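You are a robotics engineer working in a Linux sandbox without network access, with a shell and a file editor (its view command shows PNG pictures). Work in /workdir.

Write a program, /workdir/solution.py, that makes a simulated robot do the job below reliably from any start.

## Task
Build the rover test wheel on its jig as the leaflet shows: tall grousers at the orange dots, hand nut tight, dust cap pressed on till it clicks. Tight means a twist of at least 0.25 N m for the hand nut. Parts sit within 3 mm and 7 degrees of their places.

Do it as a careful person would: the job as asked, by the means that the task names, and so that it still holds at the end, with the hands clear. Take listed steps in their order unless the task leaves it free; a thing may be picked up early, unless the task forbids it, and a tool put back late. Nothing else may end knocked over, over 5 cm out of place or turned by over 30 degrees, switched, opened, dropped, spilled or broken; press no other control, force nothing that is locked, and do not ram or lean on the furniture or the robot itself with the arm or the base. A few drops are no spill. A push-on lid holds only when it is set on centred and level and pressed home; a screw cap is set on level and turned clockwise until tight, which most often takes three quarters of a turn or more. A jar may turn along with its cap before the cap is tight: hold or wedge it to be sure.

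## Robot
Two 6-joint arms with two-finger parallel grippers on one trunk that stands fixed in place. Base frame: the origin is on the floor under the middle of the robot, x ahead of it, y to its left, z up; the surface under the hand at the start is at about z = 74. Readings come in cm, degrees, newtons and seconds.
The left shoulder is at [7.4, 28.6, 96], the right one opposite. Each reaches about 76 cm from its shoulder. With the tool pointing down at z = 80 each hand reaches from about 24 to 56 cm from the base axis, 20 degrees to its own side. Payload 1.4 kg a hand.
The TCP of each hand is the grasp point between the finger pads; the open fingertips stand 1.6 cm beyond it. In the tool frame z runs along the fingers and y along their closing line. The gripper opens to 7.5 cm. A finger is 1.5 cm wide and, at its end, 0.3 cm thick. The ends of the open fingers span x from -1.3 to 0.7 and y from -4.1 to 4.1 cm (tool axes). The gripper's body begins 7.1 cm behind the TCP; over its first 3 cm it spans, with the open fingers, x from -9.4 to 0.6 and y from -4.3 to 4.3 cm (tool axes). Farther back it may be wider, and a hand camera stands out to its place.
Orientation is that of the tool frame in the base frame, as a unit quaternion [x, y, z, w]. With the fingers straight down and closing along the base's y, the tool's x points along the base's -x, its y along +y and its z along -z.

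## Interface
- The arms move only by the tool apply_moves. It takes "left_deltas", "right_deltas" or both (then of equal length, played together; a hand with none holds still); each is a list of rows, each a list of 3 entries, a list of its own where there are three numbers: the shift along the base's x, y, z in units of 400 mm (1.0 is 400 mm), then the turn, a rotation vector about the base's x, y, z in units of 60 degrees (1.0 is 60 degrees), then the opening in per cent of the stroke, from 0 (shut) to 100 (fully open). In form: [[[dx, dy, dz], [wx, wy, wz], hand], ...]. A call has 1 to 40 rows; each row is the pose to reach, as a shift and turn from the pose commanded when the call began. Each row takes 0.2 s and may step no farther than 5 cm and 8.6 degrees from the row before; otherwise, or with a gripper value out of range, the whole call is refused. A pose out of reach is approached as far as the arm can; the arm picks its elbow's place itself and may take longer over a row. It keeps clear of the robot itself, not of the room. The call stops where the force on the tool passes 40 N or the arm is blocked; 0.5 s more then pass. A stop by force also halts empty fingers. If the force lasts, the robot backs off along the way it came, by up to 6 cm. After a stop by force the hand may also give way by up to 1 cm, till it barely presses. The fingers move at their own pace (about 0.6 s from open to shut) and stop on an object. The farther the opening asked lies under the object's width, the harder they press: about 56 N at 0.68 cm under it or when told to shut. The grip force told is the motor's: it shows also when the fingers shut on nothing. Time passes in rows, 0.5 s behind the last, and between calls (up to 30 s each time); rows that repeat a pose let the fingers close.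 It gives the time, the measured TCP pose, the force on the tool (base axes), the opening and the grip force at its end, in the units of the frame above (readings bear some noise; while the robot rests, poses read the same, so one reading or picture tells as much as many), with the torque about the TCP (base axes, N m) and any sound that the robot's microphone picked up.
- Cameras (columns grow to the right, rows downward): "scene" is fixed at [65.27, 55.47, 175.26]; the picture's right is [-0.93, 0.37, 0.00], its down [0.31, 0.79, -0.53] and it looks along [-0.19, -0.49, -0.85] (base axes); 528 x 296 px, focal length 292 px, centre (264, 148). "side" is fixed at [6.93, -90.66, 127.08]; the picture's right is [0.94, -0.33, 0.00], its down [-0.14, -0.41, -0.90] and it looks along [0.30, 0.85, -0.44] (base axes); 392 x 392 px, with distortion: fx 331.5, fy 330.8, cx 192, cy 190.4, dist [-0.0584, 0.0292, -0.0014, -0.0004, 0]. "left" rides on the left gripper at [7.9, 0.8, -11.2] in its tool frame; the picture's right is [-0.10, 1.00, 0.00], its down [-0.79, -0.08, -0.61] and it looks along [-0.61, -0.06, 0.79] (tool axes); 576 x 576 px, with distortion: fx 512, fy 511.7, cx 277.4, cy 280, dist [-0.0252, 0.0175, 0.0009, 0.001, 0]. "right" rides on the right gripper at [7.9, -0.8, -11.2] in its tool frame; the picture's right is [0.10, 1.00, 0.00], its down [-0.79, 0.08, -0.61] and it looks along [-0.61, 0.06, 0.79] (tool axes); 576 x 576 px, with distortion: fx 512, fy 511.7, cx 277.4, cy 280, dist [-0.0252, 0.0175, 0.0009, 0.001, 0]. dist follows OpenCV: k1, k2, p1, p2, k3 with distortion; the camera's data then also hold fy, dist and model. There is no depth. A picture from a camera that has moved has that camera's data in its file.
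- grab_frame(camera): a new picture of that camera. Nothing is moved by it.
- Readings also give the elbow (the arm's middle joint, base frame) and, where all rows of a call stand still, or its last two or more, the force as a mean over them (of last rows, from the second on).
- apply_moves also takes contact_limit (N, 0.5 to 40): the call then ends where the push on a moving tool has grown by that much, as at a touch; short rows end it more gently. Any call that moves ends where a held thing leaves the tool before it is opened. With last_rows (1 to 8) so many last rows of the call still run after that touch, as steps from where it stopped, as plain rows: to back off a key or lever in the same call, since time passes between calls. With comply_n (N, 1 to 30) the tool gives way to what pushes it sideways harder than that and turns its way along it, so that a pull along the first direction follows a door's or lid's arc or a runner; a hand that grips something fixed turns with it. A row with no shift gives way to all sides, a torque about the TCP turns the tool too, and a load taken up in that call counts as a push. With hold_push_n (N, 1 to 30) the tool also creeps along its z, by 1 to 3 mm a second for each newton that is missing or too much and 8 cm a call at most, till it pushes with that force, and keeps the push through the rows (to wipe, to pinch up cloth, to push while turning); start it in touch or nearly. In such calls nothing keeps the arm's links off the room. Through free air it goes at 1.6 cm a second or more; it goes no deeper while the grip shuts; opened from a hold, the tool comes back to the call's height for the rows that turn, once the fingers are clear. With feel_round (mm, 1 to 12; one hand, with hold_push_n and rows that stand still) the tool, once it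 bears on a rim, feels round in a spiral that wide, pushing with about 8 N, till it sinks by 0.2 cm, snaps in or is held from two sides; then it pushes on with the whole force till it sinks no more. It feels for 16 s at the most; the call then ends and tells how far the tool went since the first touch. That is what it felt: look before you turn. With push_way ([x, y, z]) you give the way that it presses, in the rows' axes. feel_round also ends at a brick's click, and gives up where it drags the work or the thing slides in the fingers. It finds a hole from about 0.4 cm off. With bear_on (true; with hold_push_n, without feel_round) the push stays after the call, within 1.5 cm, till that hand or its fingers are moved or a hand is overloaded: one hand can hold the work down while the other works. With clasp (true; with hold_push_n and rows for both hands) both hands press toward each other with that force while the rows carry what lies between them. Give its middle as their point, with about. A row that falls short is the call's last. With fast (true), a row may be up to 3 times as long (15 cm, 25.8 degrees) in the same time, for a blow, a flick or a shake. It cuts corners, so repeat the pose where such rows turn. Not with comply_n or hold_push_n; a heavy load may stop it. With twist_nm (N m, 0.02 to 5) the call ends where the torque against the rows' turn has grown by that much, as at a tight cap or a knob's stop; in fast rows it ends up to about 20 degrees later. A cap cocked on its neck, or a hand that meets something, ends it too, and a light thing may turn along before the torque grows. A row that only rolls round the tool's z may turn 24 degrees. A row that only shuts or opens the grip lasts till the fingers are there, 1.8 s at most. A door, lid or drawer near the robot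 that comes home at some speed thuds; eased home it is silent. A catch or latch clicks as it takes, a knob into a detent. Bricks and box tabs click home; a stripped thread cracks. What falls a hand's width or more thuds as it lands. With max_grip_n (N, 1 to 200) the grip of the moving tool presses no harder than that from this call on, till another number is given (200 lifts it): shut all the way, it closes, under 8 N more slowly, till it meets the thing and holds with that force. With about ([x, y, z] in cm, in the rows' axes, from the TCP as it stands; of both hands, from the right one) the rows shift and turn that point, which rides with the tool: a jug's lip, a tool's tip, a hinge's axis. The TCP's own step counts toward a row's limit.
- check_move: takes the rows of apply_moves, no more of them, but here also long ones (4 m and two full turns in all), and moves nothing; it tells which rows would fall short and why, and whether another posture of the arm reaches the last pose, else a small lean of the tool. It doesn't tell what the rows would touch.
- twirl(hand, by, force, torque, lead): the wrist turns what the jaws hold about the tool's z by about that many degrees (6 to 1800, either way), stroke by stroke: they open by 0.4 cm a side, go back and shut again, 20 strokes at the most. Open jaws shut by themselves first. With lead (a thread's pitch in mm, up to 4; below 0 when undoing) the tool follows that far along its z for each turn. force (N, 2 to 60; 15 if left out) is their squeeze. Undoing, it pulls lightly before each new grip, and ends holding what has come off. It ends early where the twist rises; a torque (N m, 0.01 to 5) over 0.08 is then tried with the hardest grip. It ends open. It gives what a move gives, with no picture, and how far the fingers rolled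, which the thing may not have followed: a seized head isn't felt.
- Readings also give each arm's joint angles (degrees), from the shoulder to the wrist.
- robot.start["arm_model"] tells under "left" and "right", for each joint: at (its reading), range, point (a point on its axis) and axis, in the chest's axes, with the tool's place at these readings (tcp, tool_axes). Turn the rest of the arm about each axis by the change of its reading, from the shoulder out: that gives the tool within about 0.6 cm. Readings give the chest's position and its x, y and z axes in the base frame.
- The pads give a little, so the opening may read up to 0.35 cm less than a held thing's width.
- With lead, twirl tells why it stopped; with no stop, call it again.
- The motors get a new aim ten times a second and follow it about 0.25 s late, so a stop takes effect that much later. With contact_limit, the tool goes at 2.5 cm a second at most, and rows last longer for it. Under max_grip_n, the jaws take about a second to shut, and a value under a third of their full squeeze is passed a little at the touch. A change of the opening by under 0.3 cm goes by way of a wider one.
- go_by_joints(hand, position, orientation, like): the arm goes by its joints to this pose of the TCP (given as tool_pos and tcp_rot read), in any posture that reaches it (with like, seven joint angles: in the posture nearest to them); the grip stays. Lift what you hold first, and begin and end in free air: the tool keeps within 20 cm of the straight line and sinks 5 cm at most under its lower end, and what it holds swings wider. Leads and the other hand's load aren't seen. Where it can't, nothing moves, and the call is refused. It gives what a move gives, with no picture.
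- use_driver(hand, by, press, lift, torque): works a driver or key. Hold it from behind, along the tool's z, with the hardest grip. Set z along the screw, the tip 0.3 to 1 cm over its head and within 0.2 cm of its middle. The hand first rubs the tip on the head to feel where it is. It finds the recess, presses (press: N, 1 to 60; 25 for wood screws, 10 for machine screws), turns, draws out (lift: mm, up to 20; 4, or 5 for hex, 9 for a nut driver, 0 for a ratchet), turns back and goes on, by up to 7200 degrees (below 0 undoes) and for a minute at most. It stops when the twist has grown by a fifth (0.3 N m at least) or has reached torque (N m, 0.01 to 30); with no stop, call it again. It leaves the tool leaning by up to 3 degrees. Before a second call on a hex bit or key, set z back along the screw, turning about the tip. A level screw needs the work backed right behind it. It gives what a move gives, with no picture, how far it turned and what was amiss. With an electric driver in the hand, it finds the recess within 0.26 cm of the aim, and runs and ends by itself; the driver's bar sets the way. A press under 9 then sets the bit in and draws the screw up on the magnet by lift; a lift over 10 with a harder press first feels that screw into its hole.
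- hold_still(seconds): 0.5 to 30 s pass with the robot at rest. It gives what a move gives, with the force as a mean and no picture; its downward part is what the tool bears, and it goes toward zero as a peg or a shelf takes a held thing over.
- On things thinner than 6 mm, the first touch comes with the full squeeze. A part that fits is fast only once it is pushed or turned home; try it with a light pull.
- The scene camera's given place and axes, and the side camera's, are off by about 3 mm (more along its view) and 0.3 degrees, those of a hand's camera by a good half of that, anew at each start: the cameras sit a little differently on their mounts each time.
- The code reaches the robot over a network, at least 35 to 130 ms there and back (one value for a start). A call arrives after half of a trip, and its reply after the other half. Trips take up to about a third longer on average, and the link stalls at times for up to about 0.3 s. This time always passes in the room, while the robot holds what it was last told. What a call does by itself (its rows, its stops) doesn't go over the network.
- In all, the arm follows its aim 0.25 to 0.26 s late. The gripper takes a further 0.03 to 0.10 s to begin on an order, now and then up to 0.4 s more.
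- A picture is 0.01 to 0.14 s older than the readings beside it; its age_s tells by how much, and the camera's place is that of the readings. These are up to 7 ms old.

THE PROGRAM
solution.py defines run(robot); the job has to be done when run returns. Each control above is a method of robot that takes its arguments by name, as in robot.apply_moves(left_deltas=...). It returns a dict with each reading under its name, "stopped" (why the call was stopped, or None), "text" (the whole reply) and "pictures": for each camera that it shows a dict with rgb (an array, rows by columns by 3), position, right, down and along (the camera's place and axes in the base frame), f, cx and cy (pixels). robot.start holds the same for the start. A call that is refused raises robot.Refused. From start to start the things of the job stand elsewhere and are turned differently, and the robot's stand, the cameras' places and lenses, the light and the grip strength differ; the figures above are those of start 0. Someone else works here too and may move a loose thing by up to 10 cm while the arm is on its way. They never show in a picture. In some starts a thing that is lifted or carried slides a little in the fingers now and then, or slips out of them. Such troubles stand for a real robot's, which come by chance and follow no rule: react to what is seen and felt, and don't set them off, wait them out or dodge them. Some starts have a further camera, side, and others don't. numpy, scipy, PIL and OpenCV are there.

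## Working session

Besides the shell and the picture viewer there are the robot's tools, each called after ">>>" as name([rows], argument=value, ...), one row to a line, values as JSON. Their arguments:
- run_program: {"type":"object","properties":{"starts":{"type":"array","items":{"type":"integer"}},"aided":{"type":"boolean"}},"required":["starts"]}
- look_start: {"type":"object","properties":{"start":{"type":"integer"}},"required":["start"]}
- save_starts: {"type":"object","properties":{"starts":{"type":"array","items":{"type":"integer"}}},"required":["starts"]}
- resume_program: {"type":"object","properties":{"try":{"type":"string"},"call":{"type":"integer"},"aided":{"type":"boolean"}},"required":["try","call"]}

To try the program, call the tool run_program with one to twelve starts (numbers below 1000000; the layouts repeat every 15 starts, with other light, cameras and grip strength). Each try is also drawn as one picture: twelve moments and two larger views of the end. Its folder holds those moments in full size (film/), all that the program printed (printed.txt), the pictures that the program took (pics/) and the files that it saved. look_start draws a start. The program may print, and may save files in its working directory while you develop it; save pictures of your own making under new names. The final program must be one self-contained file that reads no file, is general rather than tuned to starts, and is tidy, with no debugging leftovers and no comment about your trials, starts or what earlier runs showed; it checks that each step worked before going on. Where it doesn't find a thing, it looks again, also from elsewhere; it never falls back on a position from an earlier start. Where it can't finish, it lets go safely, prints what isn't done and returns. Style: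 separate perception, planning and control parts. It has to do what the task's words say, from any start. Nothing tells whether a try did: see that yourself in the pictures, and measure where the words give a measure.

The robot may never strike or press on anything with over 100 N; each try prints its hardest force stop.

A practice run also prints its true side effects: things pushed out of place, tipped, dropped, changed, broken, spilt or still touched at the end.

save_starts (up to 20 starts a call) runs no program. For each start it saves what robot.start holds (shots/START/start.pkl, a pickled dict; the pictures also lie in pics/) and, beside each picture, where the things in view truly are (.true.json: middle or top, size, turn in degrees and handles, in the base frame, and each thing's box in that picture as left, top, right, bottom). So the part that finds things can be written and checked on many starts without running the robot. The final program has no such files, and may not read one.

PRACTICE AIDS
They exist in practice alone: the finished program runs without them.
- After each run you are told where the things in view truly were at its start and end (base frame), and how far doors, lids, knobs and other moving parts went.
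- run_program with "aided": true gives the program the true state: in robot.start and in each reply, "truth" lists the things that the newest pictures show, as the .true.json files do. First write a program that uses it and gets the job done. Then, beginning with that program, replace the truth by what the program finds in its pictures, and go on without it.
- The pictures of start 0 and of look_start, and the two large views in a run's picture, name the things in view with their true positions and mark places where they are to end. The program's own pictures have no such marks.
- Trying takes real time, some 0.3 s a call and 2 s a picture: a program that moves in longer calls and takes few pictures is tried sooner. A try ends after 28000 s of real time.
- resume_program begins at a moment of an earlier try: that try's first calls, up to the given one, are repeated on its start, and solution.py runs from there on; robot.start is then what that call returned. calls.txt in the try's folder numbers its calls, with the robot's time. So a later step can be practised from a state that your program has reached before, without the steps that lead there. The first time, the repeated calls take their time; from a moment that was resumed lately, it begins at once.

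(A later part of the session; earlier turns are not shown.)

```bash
    def go(self, arm, goal, opening=None, ignore=(), onward=()):
        width = arm.opening if opening is None else max(opening, arm.opening)
        path, room = self.planner.route(arm, goal, width, ignore)
        arm.go(goal, path, np.maximum(1.4 * room, 1.5), opening, onward)

    def park(self, arm):
        home = np.array([20.0 * SIDES[arm.side], 2, -2, 75, 0, 0])
        if norm(arm.joints - home) > 10:
            self.go(arm, home)

    def look_at(self, arm, point, away, choice=0, **wishes):
        """A view of a point; later choices look from other sides."""
        tools = self.planner.viewpoints(arm, np.array(point, float), away, **wishes)
        if not len(tools):
            return None
        if choice:
            tools = self.planner.spread_out(arm, tools[:25], choice + 1)
        self.travel(arm, tools[min(choice, len(tools) - 1)], None if arm.held else STROKE)
        return arm.look()

    # ----- getting to know the bench

    def calibrate(self, arm):
        """Learns an arm's errors from views of the bare jig. Gives the views."""
        tools = self.planner.viewpoints(arm, self.bench.jig.pose[:3, 3] + (0, 0, 4), 31, tilt=-20)
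        tools = tools[tools[:, 2, 3] > MAT_Z + STUD_TOP + 4]
        views, sighted, camera = [], 0, None
        for tool in self.planner.spread_out(arm, tools[:60], 4):
            self.travel(arm, tool, STROKE)
            view = arm.look()
            if camera is None:
                camera = camera_on_hand(view)
                arm.camera = view.camera = arm.camera if camera is None else camera
                self.calibration.place(view)
            sighted += self.eyes.sight_jig(view)
            views.append(view)
        if sighted < 2:
            raise Trouble(f"the {arm.side} hand's camera does not find the jig")
        return views

    def sweep(self, arm, choice=0):
        """Views of this arm's half of the bench."""
        x, y = self.bench.jig.pose[:2, 3]
        sign, views = SIDES[arm.side], []
        for ahead, aside in ((-19, 10), (0, 20), (-1, 39), (-19, 32)):
            view = self.look_at(arm, (x + ahead, y + sign * aside, MAT_Z), 37, choice, tilt=5, heading=0)
            if view:
                for shape in (DRUM, COVER):
                    fit = self.eyes.spot_flat(view, shape) if self.wanted[shape] else None
                    if fit and fit.seen > 0.5 and fit.support > 0.6:
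                        self.eyes.learn_level(view, fit)
                views.append(view)
        return views

    def survey(self, choice=0, calibrate=False):
        views = []
        for arm in self.arms[::-1]:
            views += (self.calibrate(arm) if calibrate else []) + self.sweep(arm, choice)
        for view in views:
            self.calibration.place(view)
        self.eyes.reseat()
        self.eyes.take_stock(views, self.wanted)
EOF
cat > devtail.py <<'EOF'


# ---------------------------------------------------------------- development only
import pickle, time, traceback
np.set_printoptions(precision=2, suppress=True, linewidth=170)
LOG = []
def note(*a):
    s = ' '.join(f'{x:.2f}' if isinstance(x, float) else str(x) for x in a)
    s = f'[{len(LOG)} t{LOG[-1][2].get("time", 0) if LOG else 0:.0f} cpu{time.process_time():.0f}] ' + s
    if globals().get('ECHO'): print(s)
    else: open('notes.txt', 'a').write(s + '\n')
class Logged:
    def __init__(s, robot):
        s.robot, s.start, s.Refused, s.t = robot, robot.start, robot.Refused, 0
    def __getattr__(s, name):
        def call(**kw):
            r = getattr(s.robot, name)(**kw); s.t = r.get('time', s.t)
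            slim = dict(r, time=s.t, pictures={c: {k: v for k, v in p.items() if k != 'rgb'} for c, p in r.get('pictures', {}).items()})
            LOG.append((name, kw, slim))
            if r.get('stopped') or 'out of reach' in r['text']: note('STOP', r.get('stopped'), [l for l in r['text'].split('\n') if 'out of reach' in l][:1])
            snd = [l for l in r['text'].split('\n') if 'sound' in l or 'heard' in l]
            if snd: note('SOUND', snd)
            return r
        return call
def run(robot):
    try: main(Logged(robot))
    except Exception: print(traceback.format_exc()[-900:]); note(traceback.format_exc())
    finally:
        if not globals().get('ECHO'): pickle.dump((robot.start, LOG), open('log.pkl', 'wb'))
EOF
cat >> dev.py <<'EOF'
def build(main=None):
    s=source()
    if main is None: s=s.replace('def run(robot):','def main(robot):')
    else: s=s.replace('def run(robot):','def _run(robot):')+'\n'+open(main).read()
    open('/workdir/solution.py','w').write(s+open('/workdir/devtail.py').read())
class Done(BaseException): pass
class Replay:
    """plays a recorded run back"""
    class Refused(Exception): pass
    def __init__(s,run,upto=10**9):
        s.start,s.log=pickle.load(open(f'/workdir/runs/{run}/log.pkl','rb')); s.k=0; s.upto=upto
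        s.pics=[f for f in sorted(glob.glob(f'/workdir/runs/{run}/pics/*.png'),key=lambda f:int(f.split('/')[-1].split('_')[0])) if not f.split('/')[-1].startswith('000_')]; s.p=0
    def __getattr__(s,name):
        def call(**kw):
            import cv2,copy
            if s.k>=min(len(s.log),s.upto): raise Done()
            n,k,r=s.log[s.k]
            if n!=name: print('replay diverges at',s.k,n,name); raise Done()
            s.k+=1; r=copy.deepcopy(r)
            for c,p in r['pictures'].items():
                assert c in s.pics[s.p]; p['rgb']=cv2.imread(s.pics[s.p])[:,:,::-1].copy(); s.p+=1
            return r
        return call
def load_dev(g,main=None):
    s=source().replace('def run(robot):','def main(robot):' if main is None else 'def _run(robot):')+('\n'+open(main).read() if main else '')+open('/workdir/devtail.py').read()
    open('/tmp/_all.py','w').write(s); g['ECHO']=True; exec(compile(s,'/tmp/_all.py','exec'),g)
def truth(s):
    import json
    T={}
    for f in glob.glob(f'/workdir/shots/{s%15}/pics/*.true.json'):
        for t in json.load(open(f))['things']: T[(t['name'],tuple(t['centre']))]=t
    return list(T.values())
class Fake:
    """kinematic stand-in: no physics, start pictures only"""
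    class Refused(Exception): pass
    def __init__(s,g,st): s.g=g; s.start=st; s.r=dict(st); s.t=0; s.rows=0
    def apply_moves(s,**kw):
        g=s.g; np=g['np']; R=g['Rotation']
        for side in ('left','right'):
            rows=kw.get(side+'_deltas')
            if rows:
                P=np.array([[0,0,0]]+[r[0] for r in rows])*40; W=R.from_rotvec(np.array([[0,0,0]]+[r[1] for r in rows])*60,degrees=True)
                assert len(rows)<=40 and np.linalg.norm(np.diff(P,axis=0),axis=1).max()<=5 and np.degrees((W[1:]*W[:-1].inv()).magnitude()).max()<=8.6,(np.diff(P,axis=0),np.degrees((W[1:]*W[:-1].inv()).magnitude()))
                s.r[side+'_tool_pos']=list(s.r[side+'_tool_pos']+P[-1]); s.r[side+'_tcp_rot']=list((W[-1]*R.from_quat(s.r[side+'_tcp_rot'])).as_quat()); s.r[side+'_grip_width']=rows[-1][2]*.075
                s.t+=.2*len(rows)+.6
        return dict(s.r,stopped=None,text='',time=s.t,pictures={})
    def grab_frame(s,camera): return dict(pictures={camera:s.start['pictures'][camera]},text='',stopped=None)
EOF
cat > /tmp/m.py <<'EOF'
def main(robot):
    job=Job(robot); job.survey(calibrate=True)
    for t in job.bench.loose: note(t.shape.name,t.middle,yaw_of(t.pose),tilt_of(t.pose))
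EOF
python3 - <<'EOF'
import dev,time; dev.load_dev(globals(),'/tmp/m.py')
Eyes.sight_jig=lambda s,v:True; Eyes.spot_flat=lambda *a:None; Eyes.take_stock=lambda *a:None
old=Arm.look
def look(s):
    print('   ',s.side,s.tool[:3,3],s.joints.round(),round(s.link.robot.t,1)); return old(s)
Arm.look=look
for s in (0,1):
    t=time.time(); job=Job(dev.Fake(globals(),dev.start(s))); job.survey(calibrate=True); print(s,time.time()-t)
EOF
```

```text
Traceback (most recent call last):
  File "<stdin>", line 8, in <module>
  File "/tmp/_all.py", line 1801, in survey
    views += (self.calibrate(arm) if calibrate else []) + self.sweep(arm, choice)
              ~~~~~~~~~~~~~~^^^^^
  File "/tmp/_all.py", line 1771, in calibrate
    for tool in self.planner.spread_out(arm, tools[:60], 4):
                ~~~~~~~~~~~~~~~~~~~~~~~^^^^^^^^^^^^^^^^^^^^
  File "/tmp/_all.py", line 1414, in spread_out
    order = min(itertools.permutations(chosen[1:]),
  File "/tmp/_all.py", line 1415, in <lambda>
    key=lambda rest: np.abs(np.diff(joints[[0, *rest]], axis=0)).max(1).sum())
                                    ~~~~~~^^^^^^^^^^^^
IndexError: index 0 is out of bounds for axis 0 with size 0
```

```bash
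cd /workdir && wc -l src/*.py && cat src/a_geometry.py src/b_robot.py
```

```text
  161 src/a_geometry.py
  116 src/b_robot.py
  179 src/c_parts.py
  311 src/d_vision.py
  425 src/e_bench.py
  349 src/f_planning.py
  166 src/g_control.py
   98 src/h_task.py
 1805 total
"""Builds the rover test wheel on its jig.

The parts of this file: geometry, models, perception, planning, control and the task.
Lengths are in cm and angles in degrees; poses are 4x4 matrices in the base frame.
"""
import itertools
import math

import cv2
import numpy as np
from scipy.optimize import linear_sum_assignment
from scipy.spatial import ConvexHull
from scipy.spatial.transform import Rotation


class Trouble(Exception):
    """A step did not work out."""


# ======================================================================================
# Geometry
# ======================================================================================

X, Y, Z = 0, 1, 2
RAD = math.pi / 180
inv = np.linalg.inv
norm = np.linalg.norm


def shift(x=0.0, y=0.0, z=0.0):
    pose = np.eye(4)
    pose[:3, 3] = x, y, z
    return pose


def turn(axis, angle):
    """The turn about a coordinate axis; an array of angles gives an array of poses."""
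    angle = np.asarray(angle, float) * RAD
    pose = np.tile(np.eye(4), angle.shape + (1, 1))
    i, j = (axis + 1) % 3, (axis + 2) % 3
    pose[..., i, i] = pose[..., j, j] = np.cos(angle)
    pose[..., j, i] = np.sin(angle)
    pose[..., i, j] = -np.sin(angle)
    return pose


def pose_from(rotation, position):
    pose = shift(*position)
    pose[:3, :3] = rotation
    return pose


def nudge(vector):
    """The pose of a shift and a rotation vector."""
    return pose_from(Rotation.from_rotvec(vector[3:], degrees=True).as_matrix(), vector[:3])


def offset(pose):
    """The shift and the rotation vector of a pose."""
    return np.r_[pose[:3, 3], Rotation.from_matrix(pose[:3, :3]).as_rotvec(degrees=True)]


def transform(pose, points):
    return np.asarray(points) @ np.swapaxes(pose[..., :3, :3], -1, -2) + pose[..., None, :3, 3]


def skew(v):
    return np.array([[0, -v[2], v[1]], [v[2], 0, -v[0]], [-v[1], v[0], 0]])


def adjoint(pose):
    """Carries a nudge in the pose's own frame over to its parent's frame."""
    rotation = pose[:3, :3]
    return np.block([[rotation, skew(pose[:3, 3]) @ rotation * RAD], [np.zeros((3, 3)), rotation]])


def unit(vectors):
    return vectors / np.maximum(norm(vectors, axis=-1, keepdims=True), 1e-9)


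def wrap(angle, period=360.0):
    return (angle + period / 2) % period - period / 2


def yaw_of(pose):
    return math.degrees(math.atan2(pose[1, 0], pose[0, 0]))


def tilt_of(pose):
    return math.degrees(math.acos(np.clip(pose[2, 2], -1, 1)))


def distance(a, b):
    return float(norm(a[:3, 3] - b[:3, 3]))


def blend(a, b, share):
    """The pose that lies the given share of the way from a to b."""
    return a @ nudge(share * offset(inv(a) @ b))


class Convex:
    """A convex solid, given by its corners."""

    def __init__(self, corners):
        self.corners = np.array(corners, float)
        self.planes = np.unique(ConvexHull(self.corners).equations.round(4), axis=0)

    def distance(self, points):
        return (points @ self.planes[:, :3].T + self.planes[:, 3]).max(-1)

    def hides(self, points, eye, margin):
        """Which points lie behind or in the solid, grown by the margin, as seen from the eye."""
        height = points @ self.planes[:, :3].T + self.planes[:, 3] - margin
        rate = (eye - points) @ self.planes[:, :3].T
        crossing = -height / np.where(np.abs(rate) < 1e-9, 1e-9, rate)
        enters = np.where(rate < 0, crossing, 0).max(1)
        leaves = np.where(rate >= 0, crossing, 1).min(1)
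        return np.maximum(enters, 0) < np.minimum(leaves, 1)

    def moved(self, pose):
        return Convex(transform(pose, self.corners))


def box(xs, ys, zs):
    return Convex(list(itertools.product(xs, ys, zs)))


def polygon(radius, z, count):
    """The corners of a regular polygon, one of whose sides faces along x."""
    angles = (np.arange(count) + 0.5) * 2 * math.pi / count
    return np.c_[radius * np.cos(angles), radius * np.sin(angles), np.full(count, z)]


def prism(levels, count=24):
    """A solid through regular polygons, each given as (radius, z)."""
    return Convex(np.vstack([polygon(radius, z, count) for radius, z in levels]))


def line(a, b, count):
    """Points along an edge, each with the edge's direction."""
    a, b = np.array(a, float), np.array(b, float)
    shares = (np.arange(count) + 1) / (count + 1)
    return np.c_[a + shares[:, None] * (b - a), np.tile(unit(b - a), (count, 1))]


def arc(radius, z, count, start=0.0, end=360.0):
    """Points along an arc about the z axis, each with the arc's direction."""
    angles = (start + (end - start) * (np.arange(count) + 0.5) / count) * RAD
    way = np.sign(end - start)
    cos, sin = np.cos(angles), np.sin(angles)
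    return np.c_[radius * cos, radius * sin, np.full(count, z), -way * sin, way * cos, 0 * angles]


def moved_edge(pose, edge):
    return np.c_[transform(pose, edge[:, :3]), edge[:, 3:6] @ pose[:3, :3].T]


def around(count, *edges):
    """The edges, repeated evenly round the z axis."""
    return np.vstack([moved_edge(turn(Z, 360 * k / count), np.vstack(edges)) for k in range(count)])


# ======================================================================================
# Models: the robot
# ======================================================================================

SIDES = {"left": 1, "right": -1}
STROKE = 7.5
DOWN = turn(Y, 180)


class Kinematics:
    """An arm's chain. Its joints: swing, shoulder, elbow, wrist pitch, wrist yaw and roll."""

    AXES = (Z, Y, Y, Y, Z, X)
    LINKS = (shift(), shift(x=2.0), shift(z=26.4), shift(24.5, 0, 6.0), shift(x=7.4), shift())
    TOOL = shift(16.6, 0, -4.4) @ turn(Y, 90)
    LOW = np.array([-148, -88, -88, -88, -88, -118.0])
    HIGH = np.array([148, 118, 85, 88, 88, 118.0])
    STRETCHED = -90 + math.degrees(math.atan2(6.0, 24.5))

    def __init__(self, side, readings):
        chest = Rotation.from_matrix(np.transpose(readings["chest axes"])).as_matrix()
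        self.base = pose_from(chest, readings["chest position"]) @ shift(6, 30 * SIDES[side], 0)

    def frames(self, joints):
        """The frames of the six joints and of the tool."""
        pose, frames = self.base, []
        for k, (link, axis) in enumerate(zip(self.LINKS, self.AXES)):
            pose = pose @ link @ turn(axis, joints[..., k])
            frames.append(pose)
        return frames + [pose @ self.TOOL]

    def forward(self, joints):
        return self.frames(joints)[-1]

    def inverse(self, tool):
        """The joints for tool poses, with the elbow up; NaN where the arm is too short."""
        wrist = inv(self.base) @ tool @ inv(self.TOOL)
        swing = np.arctan2(wrist[..., 1, 3], wrist[..., 0, 3]) / RAD
        wrist = turn(Z, -swing) @ wrist
        pitch = np.arctan2(-wrist[..., 2, 0], wrist[..., 0, 0]) / RAD
        yaw = np.arcsin(np.clip(wrist[..., 1, 0], -1, 1)) / RAD
        roll = np.arctan2(-wrist[..., 1, 2], wrist[..., 1, 1]) / RAD
        ahead = wrist[..., 0, 3] - self.LINKS[1][0, 3] - self.LINKS[4][0, 3] * np.cos(pitch * RAD)
        above = wrist[..., 2, 3] + self.LINKS[4][0, 3] * np.sin(pitch * RAD)
        upper, fore = norm(self.LINKS[2][:3, 3]), norm(self.LINKS[3][:3, 3])
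        cos = (ahead ** 2 + above ** 2 - upper ** 2 - fore ** 2) / (2 * upper * fore)
        bend = np.arccos(np.where(np.abs(cos) <= 1, cos, np.nan))
        shoulder = (np.arctan2(ahead, above) - np.arctan2(fore * np.sin(bend), upper + fore * cos)) / RAD
        elbow = bend / RAD + self.STRETCHED
        return np.stack([swing, shoulder, elbow, wrap(pitch - shoulder - elbow), yaw, roll], -1)

    def slack(self, joints):
        """How far the joints are from their limits and from a stretched arm."""
        low = np.maximum(self.LOW, [-180, -180, self.STRETCHED + 12, -180, -180, -180])
        return np.nan_to_num(np.minimum(joints - low, self.HIGH - joints).min(-1), nan=-90.0)

    def jacobian(self, joints):
        """The tool's nudge, in its own frame, for a degree of each joint."""
        *frames, tool = self.frames(joints)
        return np.transpose([adjoint(inv(tool) @ f)[:, 3 + axis] for f, axis in zip(frames, self.AXES)])

    def gravity(self, joints, load=0.0):
        """The torque (N m) of the arm's weight and of a load (kg) on each joint."""
        *frames, tool = self.frames(joints)
        masses = ((frames[2], 1.5, 1), (frames[3], 0.7, 2), (frames[4], 0.45, 3),
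                  (tool @ shift(-4.0, 0, -11), 1.0, 5), (tool, load, 5))
        torques = []
        for k, (frame, axis) in enumerate(zip(frames, self.AXES)):
            moment = sum(kg * (mass - frame)[..., :3, 3] for mass, kg, last in masses if last >= k)
            torques.append(0.0981 * (np.cross(moment, (0, 0, -1)) * frame[..., :3, axis]).sum(-1))
        return np.stack(torques, -1)


# A finger, level by level from its tip: tool z, tool x of its slanted edge, thickness.
FINGER = ((1.6, -0.55, 0.25), (0.0, -1.9, 0.45), (-1.3, -3.0, 0.65), (-3.6, -5.1, 1.55),
          (-5.3, -9.2, 2.2), (-7.0, -9.4, 2.2))
FINGER_FRONT = 0.65
PAD = np.array([-0.15, 0.0, 0.85])


def finger_solids(sign):
    """The finger on one side, with its pad in the plane y = 0."""
    rings = [[(x, sign * y, z) for x in (back, FINGER_FRONT) for y in (0, thickness)]
             for z, back, thickness in FINGER]
    return [Convex(a + b) for a, b in zip(rings, rings[1:])]


def balls(a, b, radius):
    """A row of spheres (x, y, z, radius) from a to b."""
    count = 1 + math.ceil(norm(np.subtract(b, a)) / max(1.3 * radius, 0.5))
    return np.c_[np.linspace(a, b, count), np.full(count, radius)]


def finger_balls():
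    levels = np.array(FINGER)[::-1]
    rows = []
    for z in (1.45, 0.9, 0.3, -0.4, -1.3, -2.3, -3.4, -4.7, -6.1):
        back, thickness = (np.interp(z, levels[:, 0], levels[:, k]) for k in (1, 2))
        radius = thickness / 2
        rows.append(balls((back + radius, radius, z), (FINGER_FRONT - radius, radius, z), radius))
    return np.vstack(rows)


FINGER_SOLIDS = {sign: finger_solids(sign) for sign in (1, -1)}
FINGER_BALLS = finger_balls()
BODY_BALLS = np.vstack([balls((x, -3, -8.4), (x, 3, -8.4), 1.5) for x in (-8, -5.6, -3.2, -0.8)]
                       + [balls((-4.4, 0, -11), (-4.4, 0, -19), 3.1), balls((0, 0, -12.4), (7, 0, -12), 1.0),
                          balls((8.7, -0.8, -11.8), (8.7, 0.8, -11.8), 1.8)])
LINK_BALLS = {1: balls((0, 0, 0), (0, 0, 26.4), 4.2), 2: balls((0, 0, 6), (24.5, 0, 6), 3.6),
              3: np.vstack([balls((7.4, 0, 4), (7.4, 0, 7.5), 3.3), balls((0, 0, 0), (2, 0, 4), 3.4)])}


HAND_BALLS = np.vstack([FINGER_BALLS, FINGER_BALLS * (1, -1, 1, 1), BODY_BALLS])
HAND_SLIDES = np.repeat([0.5, -0.5, 0.0], [len(FINGER_BALLS), len(FINGER_BALLS), len(BODY_BALLS)])
```

```bash
cd /workdir && cat src/c_parts.py src/d_vision.py
```

```text
# ======================================================================================
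# Models: the parts
# ======================================================================================

TABLE_Z, MAT_Z = 74.0, 75.0


class Shape:
    """What a kind of part looks like and how much room it takes.

    Each edge is a pair: the picture feature that is higher on the edge's left, and points
    along the edge. A shape with a colour is also known by its outline in that colour.
    """

    def __init__(self, name, solids, edges=(), colour=None, period=0.0, lying=(), weight=0.0):
        self.name, self.solids, self.edges, self.colour = name, solids, list(edges), colour
        self.period, self.weight = period, weight
        self.corners = np.vstack([solid.corners for solid in solids])
        self.low, self.high = self.corners.min(0), self.corners.max(0)
        self.middle = (self.low + self.high) / 2
        self.radius = norm(self.corners - self.middle, axis=1).max()
        if period == 360:
            self.symmetries = turn(X, [0, 180])
        else:
            self.symmetries = turn(Z, np.arange(0, 360, period or 15))
        self.stances = [shift(z=-transform(pose, self.corners)[:, 2].min()) @ pose
                        for pose in (np.eye(4), *lying)]

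    def stance_of(self, pose):
        """The number of the stance that is nearest to the pose."""
        ups = (pose @ self.symmetries)[:, 2, :3]
        return int(np.argmax([(ups @ stance[2, :3]).max() for stance in self.stances]))

    def distance(self, points):
        return np.min([solid.distance(points) for solid in self.solids], axis=0)

    def hides(self, points, eye, margin):
        return np.any([solid.hides(points, eye, margin) for solid in self.solids], axis=0)


def pentagon_edges(apothem, z, count):
    half = apothem * math.tan(36 * RAD)
    return around(5, line((apothem, -half, z), (apothem, half, z), count))


def pentagon(apothem, z):
    return apothem / math.cos(36 * RAD), z


def hole(edge):
    return edge * (1, 1, 1, -1, -1, -1)


def hoop(inner, outer, low, high, count):
    sector = Convex([(r * math.cos(a), r * math.sin(a), z) for r in (inner, outer)
                     for a in (0, 2 * math.pi / count) for z in (low, high)])
    return [sector.moved(turn(Z, 360 * k / count)) for k in range(count)]


def spokes(half_width, low, high, first):
    spoke = box((2.0, 7.7), (-half_width, half_width), (low, high))
    return [spoke.moved(turn(Z, first + 72 * k)) for k in range(5)]


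def spoke_edges(half_width, z, first):
    sides = np.vstack([line((2.7, -half_width, z), (6.9, -half_width, z), 9),
                       line((6.9, half_width, z), (2.7, half_width, z), 9)])
    return around(5, moved_edge(turn(Z, first), sides))


COLLAR_TOP, SHAFT_TOP, STUD_TOP = 3.6, 9.56, 13.4
DRUM_HEIGHT, DRUM_HUB = 6.0, 3.0
GROUSER_HALF, HEAD_THICKNESS, HEAD_WIDTH, BLADE_WIDTH = 2.775, 0.35, 1.4, 0.4


def jig_shape():
    rim, disc_top, apothem, shoulder = 8.0, 0.8, 1.39, 9.17
    corner = pentagon(apothem, 0)[0] * np.array([math.cos(36 * RAD), math.sin(36 * RAD)])
    solids = [prism([(rim, 0), (rim, disc_top)], 48), prism([(2.5, disc_top), (2.5, COLLAR_TOP)]),
              prism([pentagon(apothem, COLLAR_TOP), pentagon(apothem, shoulder), pentagon(1.23, SHAFT_TOP)], 5),
              prism([(0.5, SHAFT_TOP), (0.5, STUD_TOP)], 12)]
    edges = [("any", arc(rim, disc_top, 90)),
             ("bright", around(5, moved_edge(shift(x=6.2), arc(0.495, 1.04, 10)))),
             ("bright", arc(2.5, COLLAR_TOP, 40)),
             ("any", around(5, line((*corner, COLLAR_TOP), (*corner, shoulder), 8))),
             ("any", pentagon_edges(1.23, SHAFT_TOP, 5)), ("any", arc(0.4, STUD_TOP, 10))]
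    return Shape("jig", solids, edges, period=72)


def drum_shape():
    outer, inner, z = 8.73, 7.6, DRUM_HEIGHT
    slot = [(outer, -0.25), (8.4, -0.25), (8.4, -0.75), (7.9, -0.75), (7.9, 0.75), (8.4, 0.75), (8.4, 0.25),
            (outer, 0.25)]
    slot_edges = [line((*a, z), (*b, z), n) for a, b, n in zip(slot, slot[1:], (1, 2, 2, 6, 2, 2, 1))]
    necks = [line((outer, -0.25, 0.6), (outer, -0.25, z), 5), line((outer, 0.25, z), (outer, 0.25, 0.6), 5)]
    solids = (hoop(inner + 0.1, outer, 0, z, 20) + spokes(0.7, z - 1, z, 0)
              + [prism([(2.48, z - DRUM_HUB), (2.48, z)])])
    edges = [("bright", around(10, *slot_edges, arc(outer, z, 10, 4, 32))), ("bright", spoke_edges(0.7, z, 0)),
             ("bright", around(5, arc(2.48, z, 3, 25, 47), line((-inner, -1, z), (-inner, 1, z), 5))),
             ("bright", hole(pentagon_edges(1.43, z, 5))), ("any", around(10, *necks)),
             ("warm", around(5, moved_edge(shift(x=6.8), arc(0.51, z, 12))))]
    return Shape("wheel drum", solids, edges, period=72, weight=0.2)


def cover_shape():
    solids = hoop(7.55, 9.0, 0, 0.4, 20) + spokes(0.58, 0, 0.4, 36) + [prism([(2.38, 0), (2.38, 1.6)])]
    edges = [("any", arc(9.0, 0.4, 100)), ("any", around(5, arc(7.5, 0.4, 12, 26, -26))),
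             ("any", spoke_edges(0.58, 0.4, 36)), ("any", arc(2.38, 1.6, 30)),
             ("any", hole(pentagon_edges(1.435, 1.6, 5)))]
    return Shape("wheel cover", solids, edges, period=72, weight=0.07)


def grouser_shape(name, length, colour):
    """A T-section: the back of its head is the plane x = 0, and its blade points along x."""
    def bar(back, front, width):
        ends = ((GROUSER_HALF, 0.1), (GROUSER_HALF - 0.16, 0.0))
        return Convex([(x, y * (width / 2 - cut), sign * z) for z, cut in ends for sign in (1, -1)
                       for x in (back + cut, front - cut) for y in (1, -1)])

    lean = math.degrees(math.atan2((HEAD_WIDTH - BLADE_WIDTH) / 2, length - HEAD_THICKNESS))
    solids = [bar(0, HEAD_THICKNESS, HEAD_WIDTH), bar(0.1, length, BLADE_WIDTH)]
    return Shape(name, solids, colour=colour, period=360, lying=(turn(Y, -90), turn(Y, lean) @ turn(X, 90)))


def ring_shape(name, radius, bore, height, colour):
    edges = [("bright", hole(arc(bore, height, round(16 + 12 * bore))))] if bore else []
    if not colour:
        edges.append(("any", arc(radius, height, 60)))
    return Shape(name, [prism([(radius, 0), (radius, height)], 40)], edges, colour)


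JIG, DRUM, COVER = jig_shape(), drum_shape(), cover_shape()
TALL = grouser_shape("tall grouser", 3.0, "orange")
SHORT = grouser_shape("short grouser", 2.1, "blue")
SPACER = ring_shape("hub spacer", 2.5, 1.82, 1.6, "yellow")
WASHER = ring_shape("washer", 1.9, 0.56, 0.6, None)
NUT = ring_shape("hand nut", 2.0, 0.54, 1.9, "red")
CAP = ring_shape("dust cap", 1.0, 0, 1.7, "yellow")
GROUSERS = (TALL, SHORT)
WASHER_POST = 1.0

# Heights of the parts' feet over the jig's foot when the wheel is built.
SPACER_Z = COLLAR_TOP
DRUM_Z = SPACER_Z + SPACER.high[Z] + DRUM_HUB - DRUM_HEIGHT
COVER_Z = DRUM_Z + DRUM_HEIGHT
WASHER_Z = COVER_Z + COVER.high[Z]
NUT_Z = WASHER_Z + WASHER.high[Z]


def fingertips_shape():
    """The ends of the open fingers, in the tool frame, with the edges that the hand's camera sees."""
    y = STROKE / 2
    outline = [(0.7, y + 0.66, -1.25), (0.7, y + 0.24, 1.5), (0.55, y + 0.22, 1.66), (0.55, y + 0.02, 1.66),
               (-0.5, y, 1.66), (-1.85, y, 0.06), (-2.95, y, -1.25)]
    edge = np.vstack([line(a, b, n) for a, b, n in zip(outline, outline[1:], (20, 0, 5, 8, 10, 8))])
    edges = [("dark", edge), ("dark", hole(edge * (1, -1, 1, 1, -1, 1)))]
    return Shape("fingertips", [box((-1, 0), (-1, 1), (-6, -5))], edges)


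FINGERTIPS = fingertips_shape()
FINGERS = {sign: Shape("finger", solids) for sign, solids in FINGER_SOLIDS.items()}


def slot_seat(number):
    """A grouser's place in the drum's frame; the even slots are those at the orange dots."""
    return turn(Z, 36 * number) @ shift(7.975, 0, 0.4 + GROUSER_HALF)


class Thing:
    """A part at a pose. Once it is on the jig, `seat` is its place in the jig's frame."""

    def __init__(self, shape, pose, seat=None):
        self.shape, self.pose, self.seat = shape, pose, seat

    @property
    def middle(self):
        return transform(self.pose, [self.shape.middle])[0]


# ======================================================================================
# Perception: pictures and model fitting
# ======================================================================================

# Colour contrasts that do not change with shading, as weights of red, green and blue.
CONTRASTS = {"warm": (1, -0.5, -0.5), "orange": (1, -0.5, -0.5), "red": (1, -0.5, -0.5),
             "yellow": (0.5, 0.5, -1), "blue": (-1, 0, 1), "green": (-0.5, 1, -0.5)}
# Lowest hue, highest hue and lowest saturation of the parts' colours.
HUES = {"red": (-15, 12, 0.35), "orange": (12, 38, 0.4), "yellow": (39, 72, 0.33), "blue": (203, 240, 0.42)}


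class View:
    """A picture, with the pose of its camera and the things that are known to block the sight."""

    def __init__(self, picture):
        self.image = cv2.GaussianBlur(np.asarray(picture["rgb"], np.float32), (0, 0), 0.6)
        axes = Rotation.from_matrix(np.c_[picture["right"], picture["down"], picture["along"]])
        self.pose = pose_from(axes.as_matrix(), picture["position"])
        self.focal = np.array([picture["f"], picture.get("fy", picture["f"])])
        self.centre = np.array([picture["cx"], picture["cy"]])
        self.lens = np.array(picture.get("dist", np.zeros(5)), float)
        self.size = np.array(self.image.shape[1::-1])
        self.hand, self.last_row = [], self.size[1]
        self.features = {"any": self.image / math.sqrt(3)}

    def project(self, points):
        local = transform(inv(self.pose), points)
        x, y = np.moveaxis(np.clip(local[..., :2] / np.maximum(local[..., 2:], 0.5), -3, 3), -1, 0)
        k1, k2, p1, p2, k3 = self.lens
        r = np.minimum(x * x + y * y, 1.0)
        gain = 1 + r * (k1 + r * (k2 + r * k3))
        return np.stack([x * gain + 2 * p1 * x * y + p2 * (r + 2 * x * x),
                         y * gain + 2 * p2 * x * y + p1 * (r + 2 * y * y)], -1) * self.focal + self.centre

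    def point_at(self, pixel, z):
        """Where the ray through a pixel meets the level z."""
        flat = cv2.undistortPoints(((pixel - self.centre) / self.focal).reshape(1, 1, 2), np.eye(3), self.lens)
        ray = self.pose[:3, :3] @ np.append(flat, 1)
        return self.pose[:3, 3] + ray * (z - self.pose[2, 3]) / min(ray[2], -0.01)

    def contains(self, pixels, border=0.0):
        return ((pixels >= border) & (pixels <= np.array([self.size[0], self.last_row]) - 1 - border)).all(-1)

    def feature(self, name):
        if name not in self.features:
            if name in ("bright", "dark"):
                self.features[name] = self.image.mean(2) * (1 if name == "bright" else -1)
            else:
                self.features[name] = 300 * (self.image @ np.float32(CONTRASTS[name])) / (self.image.sum(2) + 30)
        return self.features[name]

    def coloured(self, colour):
        if "hsv" not in self.features:
            self.features["hsv"] = cv2.cvtColor(self.image, cv2.COLOR_RGB2HSV)
        hue, saturation, value = np.moveaxis(self.features["hsv"], -1, 0)
        low, high, least = HUES[colour]
        return ((hue - low) % 360 < high - low) & (saturation > least) & (value * saturation > 14)

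    def outlines(self, thing):
        return [cv2.convexHull(self.project(transform(thing.pose, solid.corners)).astype(np.float32))[:, 0]
                for solid in thing.shape.solids]

    def covered(self, things, margin=0):
        """The pixels that the things cover."""
        mask = np.zeros(self.image.shape[:2], np.uint8)
        for thing in things:
            paint(mask, self.outlines(thing))
        return cv2.dilate(mask, np.ones((2 * margin + 1,) * 2, np.uint8)) > 0

    def blocked(self, things=()):
        mask = self.covered([*self.hand, *things], 4)
        mask[self.last_row:] = True
        return mask

    def sample(self, image, pixels):
        pixels = pixels.astype(np.float32)
        return cv2.remap(np.asarray(image, np.float32), pixels[..., 0], pixels[..., 1], cv2.INTER_LINEAR)

    def find_edges(self, feature, pixels, normals, radius):
        """How far along its normal from each pixel the likeliest edge lies; NaN if there is none."""
        steps = np.arange(-radius - 1, radius + 1.01, 0.5)
        profile = self.sample(self.feature(feature), pixels[:, None] + steps[:, None] * normals[:, None])
        slope = profile[:, :-2] - profile[:, 2:]
        slope = norm(slope, axis=2) if slope.ndim == 3 else slope
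        before, here, after, steps = slope[:, :-2], slope[:, 1:-1], slope[:, 2:], steps[2:-2]
        peak = (here >= before) & (here > after) & (here > 2.5)
        score = peak * np.sqrt(np.abs(here)) * np.exp(-(steps / radius) ** 2)
        best = np.arange(len(pixels)), score.argmax(1)
        curve = np.minimum(before[best] - 2 * here[best] + after[best], -1e-6)
        return np.where(score[best] > 0, steps[best[1]] + (before[best] - after[best]) / (4 * curve), np.nan)


def paint(mask, outlines, origin=0.0):
    for outline in outlines:
        cv2.fillConvexPoly(mask, np.round((outline - origin) * 16).astype(np.int32), 1, cv2.LINE_8, 4)
    return mask


def silhouette(view, thing, spacing=3.0):
    """Points along the outline of a thing as the view sees it, in the thing's frame."""
    pixels = [view.project(transform(thing.pose, s.corners)).astype(np.float32) for s in thing.shape.solids]
    hulls = [cv2.convexHull(p, clockwise=True, returnPoints=False)[:, 0] for p in pixels]
    points = []
    for k, (solid, hull) in enumerate(zip(thing.shape.solids, hulls)):
        ends = np.append(hull, hull[0])
        along = np.append(0, np.cumsum(norm(np.diff(pixels[k][ends], axis=0), axis=1)))
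        marks = np.linspace(0, along[-1], int(np.clip(along[-1] / spacing, 12, 160)), endpoint=False) + 0.3
        side = np.minimum(np.searchsorted(along, marks), len(hull)) - 1
        share = ((marks - along[side]) / np.maximum(np.diff(along)[side], 1e-6))[:, None]
        a, b = ends[side], ends[side + 1]
        outside = np.ones(len(marks), bool)
        for other, other_hull in zip(pixels[:k] + pixels[k + 1:], hulls[:k] + hulls[k + 1:]):
            outside &= [cv2.pointPolygonTest(other[other_hull], tuple(map(float, p)), True) < -0.5
                        for p in pixels[k][a] * (1 - share) + pixels[k][b] * share]
        start, step = solid.corners[a], solid.corners[b] - solid.corners[a]
        points.append(np.c_[start + share * step, unit(step)][outside])
    return np.vstack(points)


def in_sight(view, thing, points, blockers, margin):
    """Which of the points, given in the thing's frame, no blocker hides."""
    points, eye = transform(thing.pose, points), view.pose[:3, 3]
    free = np.ones(len(points), bool)
    for blocker in blockers:
        ways, to_middle = unit(points - eye), blocker.middle - eye
        near = norm(np.cross(ways, to_middle), axis=1) < blocker.shape.radius + margin
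        if near.any():
            back = inv(blocker.pose)
            free[near] &= ~blocker.shape.hides(transform(back, points[near]), transform(back, [eye])[0], margin)
    return free


def match_edges(view, thing, blockers, radius):
    """Model points that should show, the pixels where their edges were found, and the normals."""
    edges = [(feature, edge[in_sight(view, thing, edge[:, :3], [thing], -0.03)])
             for feature, edge in thing.shape.edges]
    if thing.shape.colour:
        edges.append((thing.shape.colour, silhouette(view, thing)))
    features = np.concatenate([np.full(len(edge), feature) for feature, edge in edges])
    edge = np.vstack([edge for _, edge in edges])
    pixels = view.project(transform(thing.pose, edge[:, :3]))
    ways = unit(view.project(transform(thing.pose, edge[:, :3] + 0.02 * edge[:, 3:])) - pixels)
    normals = np.c_[-ways[:, 1], ways[:, 0]]
    shows = view.contains(pixels, radius + 2)
    shows[shows] = in_sight(view, thing, edge[shows, :3], blockers, 0.06 + 0.02 * radius)
    steps = np.full(len(edge), np.nan)
    for feature in np.unique(features[shows]):
        some = shows & (features == feature)
        steps[some] = view.find_edges(feature, pixels[some], normals[some], radius)
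    found = pixels + steps[:, None] * normals
    return edge[shows, :3], found[shows], normals[shows], (features != "any")[shows], shows.mean()


class Fit:
    """The pose at which a shape's edges lie best on those of a picture.

    `spread` is the covariance of the first guess and `information` what the picture adds, both
    for nudges in the part's frame. `seen` is the share of its edges that should show, and
    `support` the share of those that was found.
    """

    PIXEL_NOISE, EDGE_BIAS = 0.8, 0.35

    def __init__(self, view, shape, guess, spread, others=(), radii=(8, 5, 3, 2, 2)):
        self.shape, self.pose, self.guess = shape, guess, guess
        self.support = self.seen = self.count = self.error = 0.0
        self.information, self.bias = np.zeros((6, 6)), 0.0
        self.prior = np.diag(np.full(7, self.EDGE_BIAS ** -2))
        self.prior[:6, :6] = inv(spread)
        for radius in radii:
            thing = Thing(shape, self.pose)
            points, found, normals, signed, self.seen = match_edges(view, thing, [*view.hand, *others], radius)
            good = ~np.isnan(found[:, 0])
            if good.sum() < 12:
                self.support = self.count = 0.0
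                return
            for _ in range(3):
                errors = self.improve(view, points[good], found[good], normals[good], signed[good], radius)
            self.count = float((np.abs(errors) < 1.0).sum())
            self.support, self.error = self.count / len(points), float(np.median(np.abs(errors)))

    def improve(self, view, points, found, normals, signed, radius):
        errors = ((view.project(transform(self.pose, points)) - found) * normals).sum(1) + self.bias * signed
        relative = inv(view.pose) @ self.pose
        local = transform(relative, points)
        pull = normals * view.focal / local[:, 2:]
        pull = np.c_[pull, -(pull * local[:, :2]).sum(1) / local[:, 2]] @ relative[:3, :3]
        rows = np.c_[pull, np.cross(points, pull) * RAD, signed]
        scale = max(0.5, radius / 4)
        weights = 1 / (1 + (errors / scale) ** 2) / max(self.PIXEL_NOISE, scale) ** 2
        normal = rows.T @ (rows * weights[:, None])
        away = np.append(offset(inv(self.guess) @ self.pose), self.bias)
        step = -np.linalg.solve(normal + self.prior, rows.T @ (errors * weights) + self.prior @ away)
        self.pose, self.bias = self.pose @ nudge(step[:6]), self.bias + step[6]
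        self.information = normal[:6, :6] - np.outer(normal[6, :6], normal[6, :6]) / (normal + self.prior)[6, 6]
        return errors


def spread_of(sigmas, frame=np.eye(4)):
    """The covariance of independent nudges along the axes of a frame, given in the part's frame."""
    carry = adjoint(frame)
    return carry @ np.diag(np.square(sigmas)) @ carry.T


def level_spread(shape, pose, across, up, tilt, yaw):
    """The same for nudges along the base's axes, about the middle of the part."""
    return spread_of((across, across, up, tilt, tilt, yaw), pose_from(pose[:3, :3].T, shape.middle))


# ======================================================================================
# Perception: finding parts
# ======================================================================================

class Chart:
    """A grid of points over a rectangle of the bench."""

    def __init__(self, xs, ys, step=0.25):
        self.step, self.origin = step, np.array([xs[0], ys[0]])
        self.points = np.stack(np.meshgrid(np.arange(*xs, step), np.arange(*ys, step)), -1)

    def pixels(self, view, z):
        return view.project(np.dstack([self.points, np.full(self.points.shape[:2], z)]))

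    def cell(self, position):
        return tuple(np.round((np.asarray(position)[..., :2] - self.origin) / self.step).astype(int).T[::-1])


def plan_view(shape, yaw, step):
    """A part seen from straight above, and the band around it."""
    half = int((shape.high[X] + 1.2) / step)
    outlines = [cv2.convexHull(np.float32(transform(turn(Z, yaw), solid.corners)[:, :2] / step))[:, 0]
                for solid in shape.solids]
    inside = paint(np.zeros((2 * half + 1,) * 2, np.uint8), outlines, -half)
    if shape is WASHER:
        cv2.circle(inside, (half, half), round(0.5 / step), 0, -1)
    band = cv2.dilate(inside, cv2.getStructuringElement(cv2.MORPH_ELLIPSE, (2 * round(0.9 / step) + 1,) * 2))
    return np.float32(inside), np.float32(band - inside)


def guess_flat(view, shape, chart, floor, others=(), count=3):
    """Likely poses of a part that is known by its top face, with their scores, best first."""
    feature, top = {JIG: (view.feature("blue"), 0.8), DRUM: (view.feature("bright"), DRUM_HEIGHT),
                    COVER: (-view.image[..., 1], 0.4), WASHER: (view.image[..., 0], 0.6)}[shape]
    pixels = chart.pixels(view, floor + top)
    valid = np.float32(view.sample(~view.blocked(others), pixels) > 0.99)
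    values = view.sample(feature, pixels) * valid

    def total(image, template):
        return cv2.filter2D(image, -1, template, borderType=cv2.BORDER_CONSTANT)

    yaws = np.arange(0, shape.period, 6) if shape in (DRUM, COVER) else [0.0]
    scores = []
    for yaw in yaws:
        inside, band = plan_view(shape, yaw, chart.step)
        counts = [np.maximum(total(valid, template), 1) for template in (inside, band)]
        means = [total(values, template) / n for template, n in zip((inside, band), counts)]
        scatter = sum(total(values ** 2, t) / n - m ** 2 for t, n, m in zip((inside, band), counts, means))
        share = np.minimum(counts[0] / inside.sum(), counts[1] / band.sum())
        contrast = means[0] - means[1]
        scores.append(contrast / np.sqrt(np.abs(contrast ** 2 + 2 * scatter) + 100) * np.sqrt(share) * (share > 0.3))
    best, which = np.max(scores, 0), np.argmax(scores, 0)
    guesses = []
    for _ in range(count):
        cell = np.unravel_index(best.argmax(), best.shape)
        guesses.append((float(best[cell]), shift(*chart.points[cell], floor) @ turn(Z, yaws[which[cell]])))
        best[norm(chart.points - chart.points[cell], axis=2) < 2.0] = -1
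    return [guess for guess in guesses if guess[0] > 0.25]


def colour_field(view, colour, others):
    """1 where the colour shows, -1 where it does not, and 0 where known things are in the way."""
    return np.float32(np.where(view.coloured(colour), 1, -1) * ~view.blocked(others))


def agreement(view, field, thing):
    """The shares of a thing's outline that show its colour and that show another."""
    outlines = view.outlines(thing)
    area = max(cv2.contourArea(cv2.convexHull(np.vstack(outlines))), 1.0)
    values = field[paint(np.zeros(field.shape, np.uint8), outlines) > 0]
    if view.contains(np.vstack(outlines)).all():
        area = len(values)
    return (values > 0).sum() / area, (values < 0).sum() / area


def guess_coloured(view, shapes, field, blob, floor, count=5):
    """Poses of the shapes whose outlines cover a blob best."""
    rows, columns = np.nonzero(blob)
    pixel = np.array([columns.mean(), rows.mean()])
    depth = norm(view.point_at(pixel, floor + 2) - view.pose[:3, 3])
    scale, half = min(1.0, 10 * depth / view.focal[0]), 64
    warp = np.c_[np.eye(2) * scale, half - scale * pixel]
    patch = cv2.warpAffine(np.where(blob, field, np.minimum(field, 0)), warp, (2 * half,) * 2)
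    guesses = []
    for shape in shapes:
        for stance, yaw in itertools.product(shape.stances, np.arange(0, max(shape.period, 1), 15)):
            pose = shift(z=floor) @ turn(Z, yaw) @ stance
            middle = Thing(shape, pose).middle
            thing = Thing(shape, shift(*(view.point_at(pixel, middle[Z]) - middle)) @ pose)
            outlines = [(outline - pixel) * scale + half for outline in view.outlines(thing)]
            corner = np.floor(np.vstack(outlines).min(0))
            size = np.ceil(np.vstack(outlines).max(0) - corner).astype(int) + 1
            if size.max() < 2 * half:
                template = np.float32(paint(np.zeros(size[::-1], np.uint8), outlines, corner))
                if shape is SPACER:
                    template *= 0.8
                _, score, _, place = cv2.minMaxLoc(cv2.matchTemplate(patch, template, cv2.TM_CCORR))
                moved = view.point_at(pixel + (place - corner) / scale, middle[Z])
                guesses.append((score, Thing(shape, shift(*(moved - middle)) @ pose)))
    return [thing for _, thing in sorted(guesses, key=lambda guess: -guess[0])[:count]]
```

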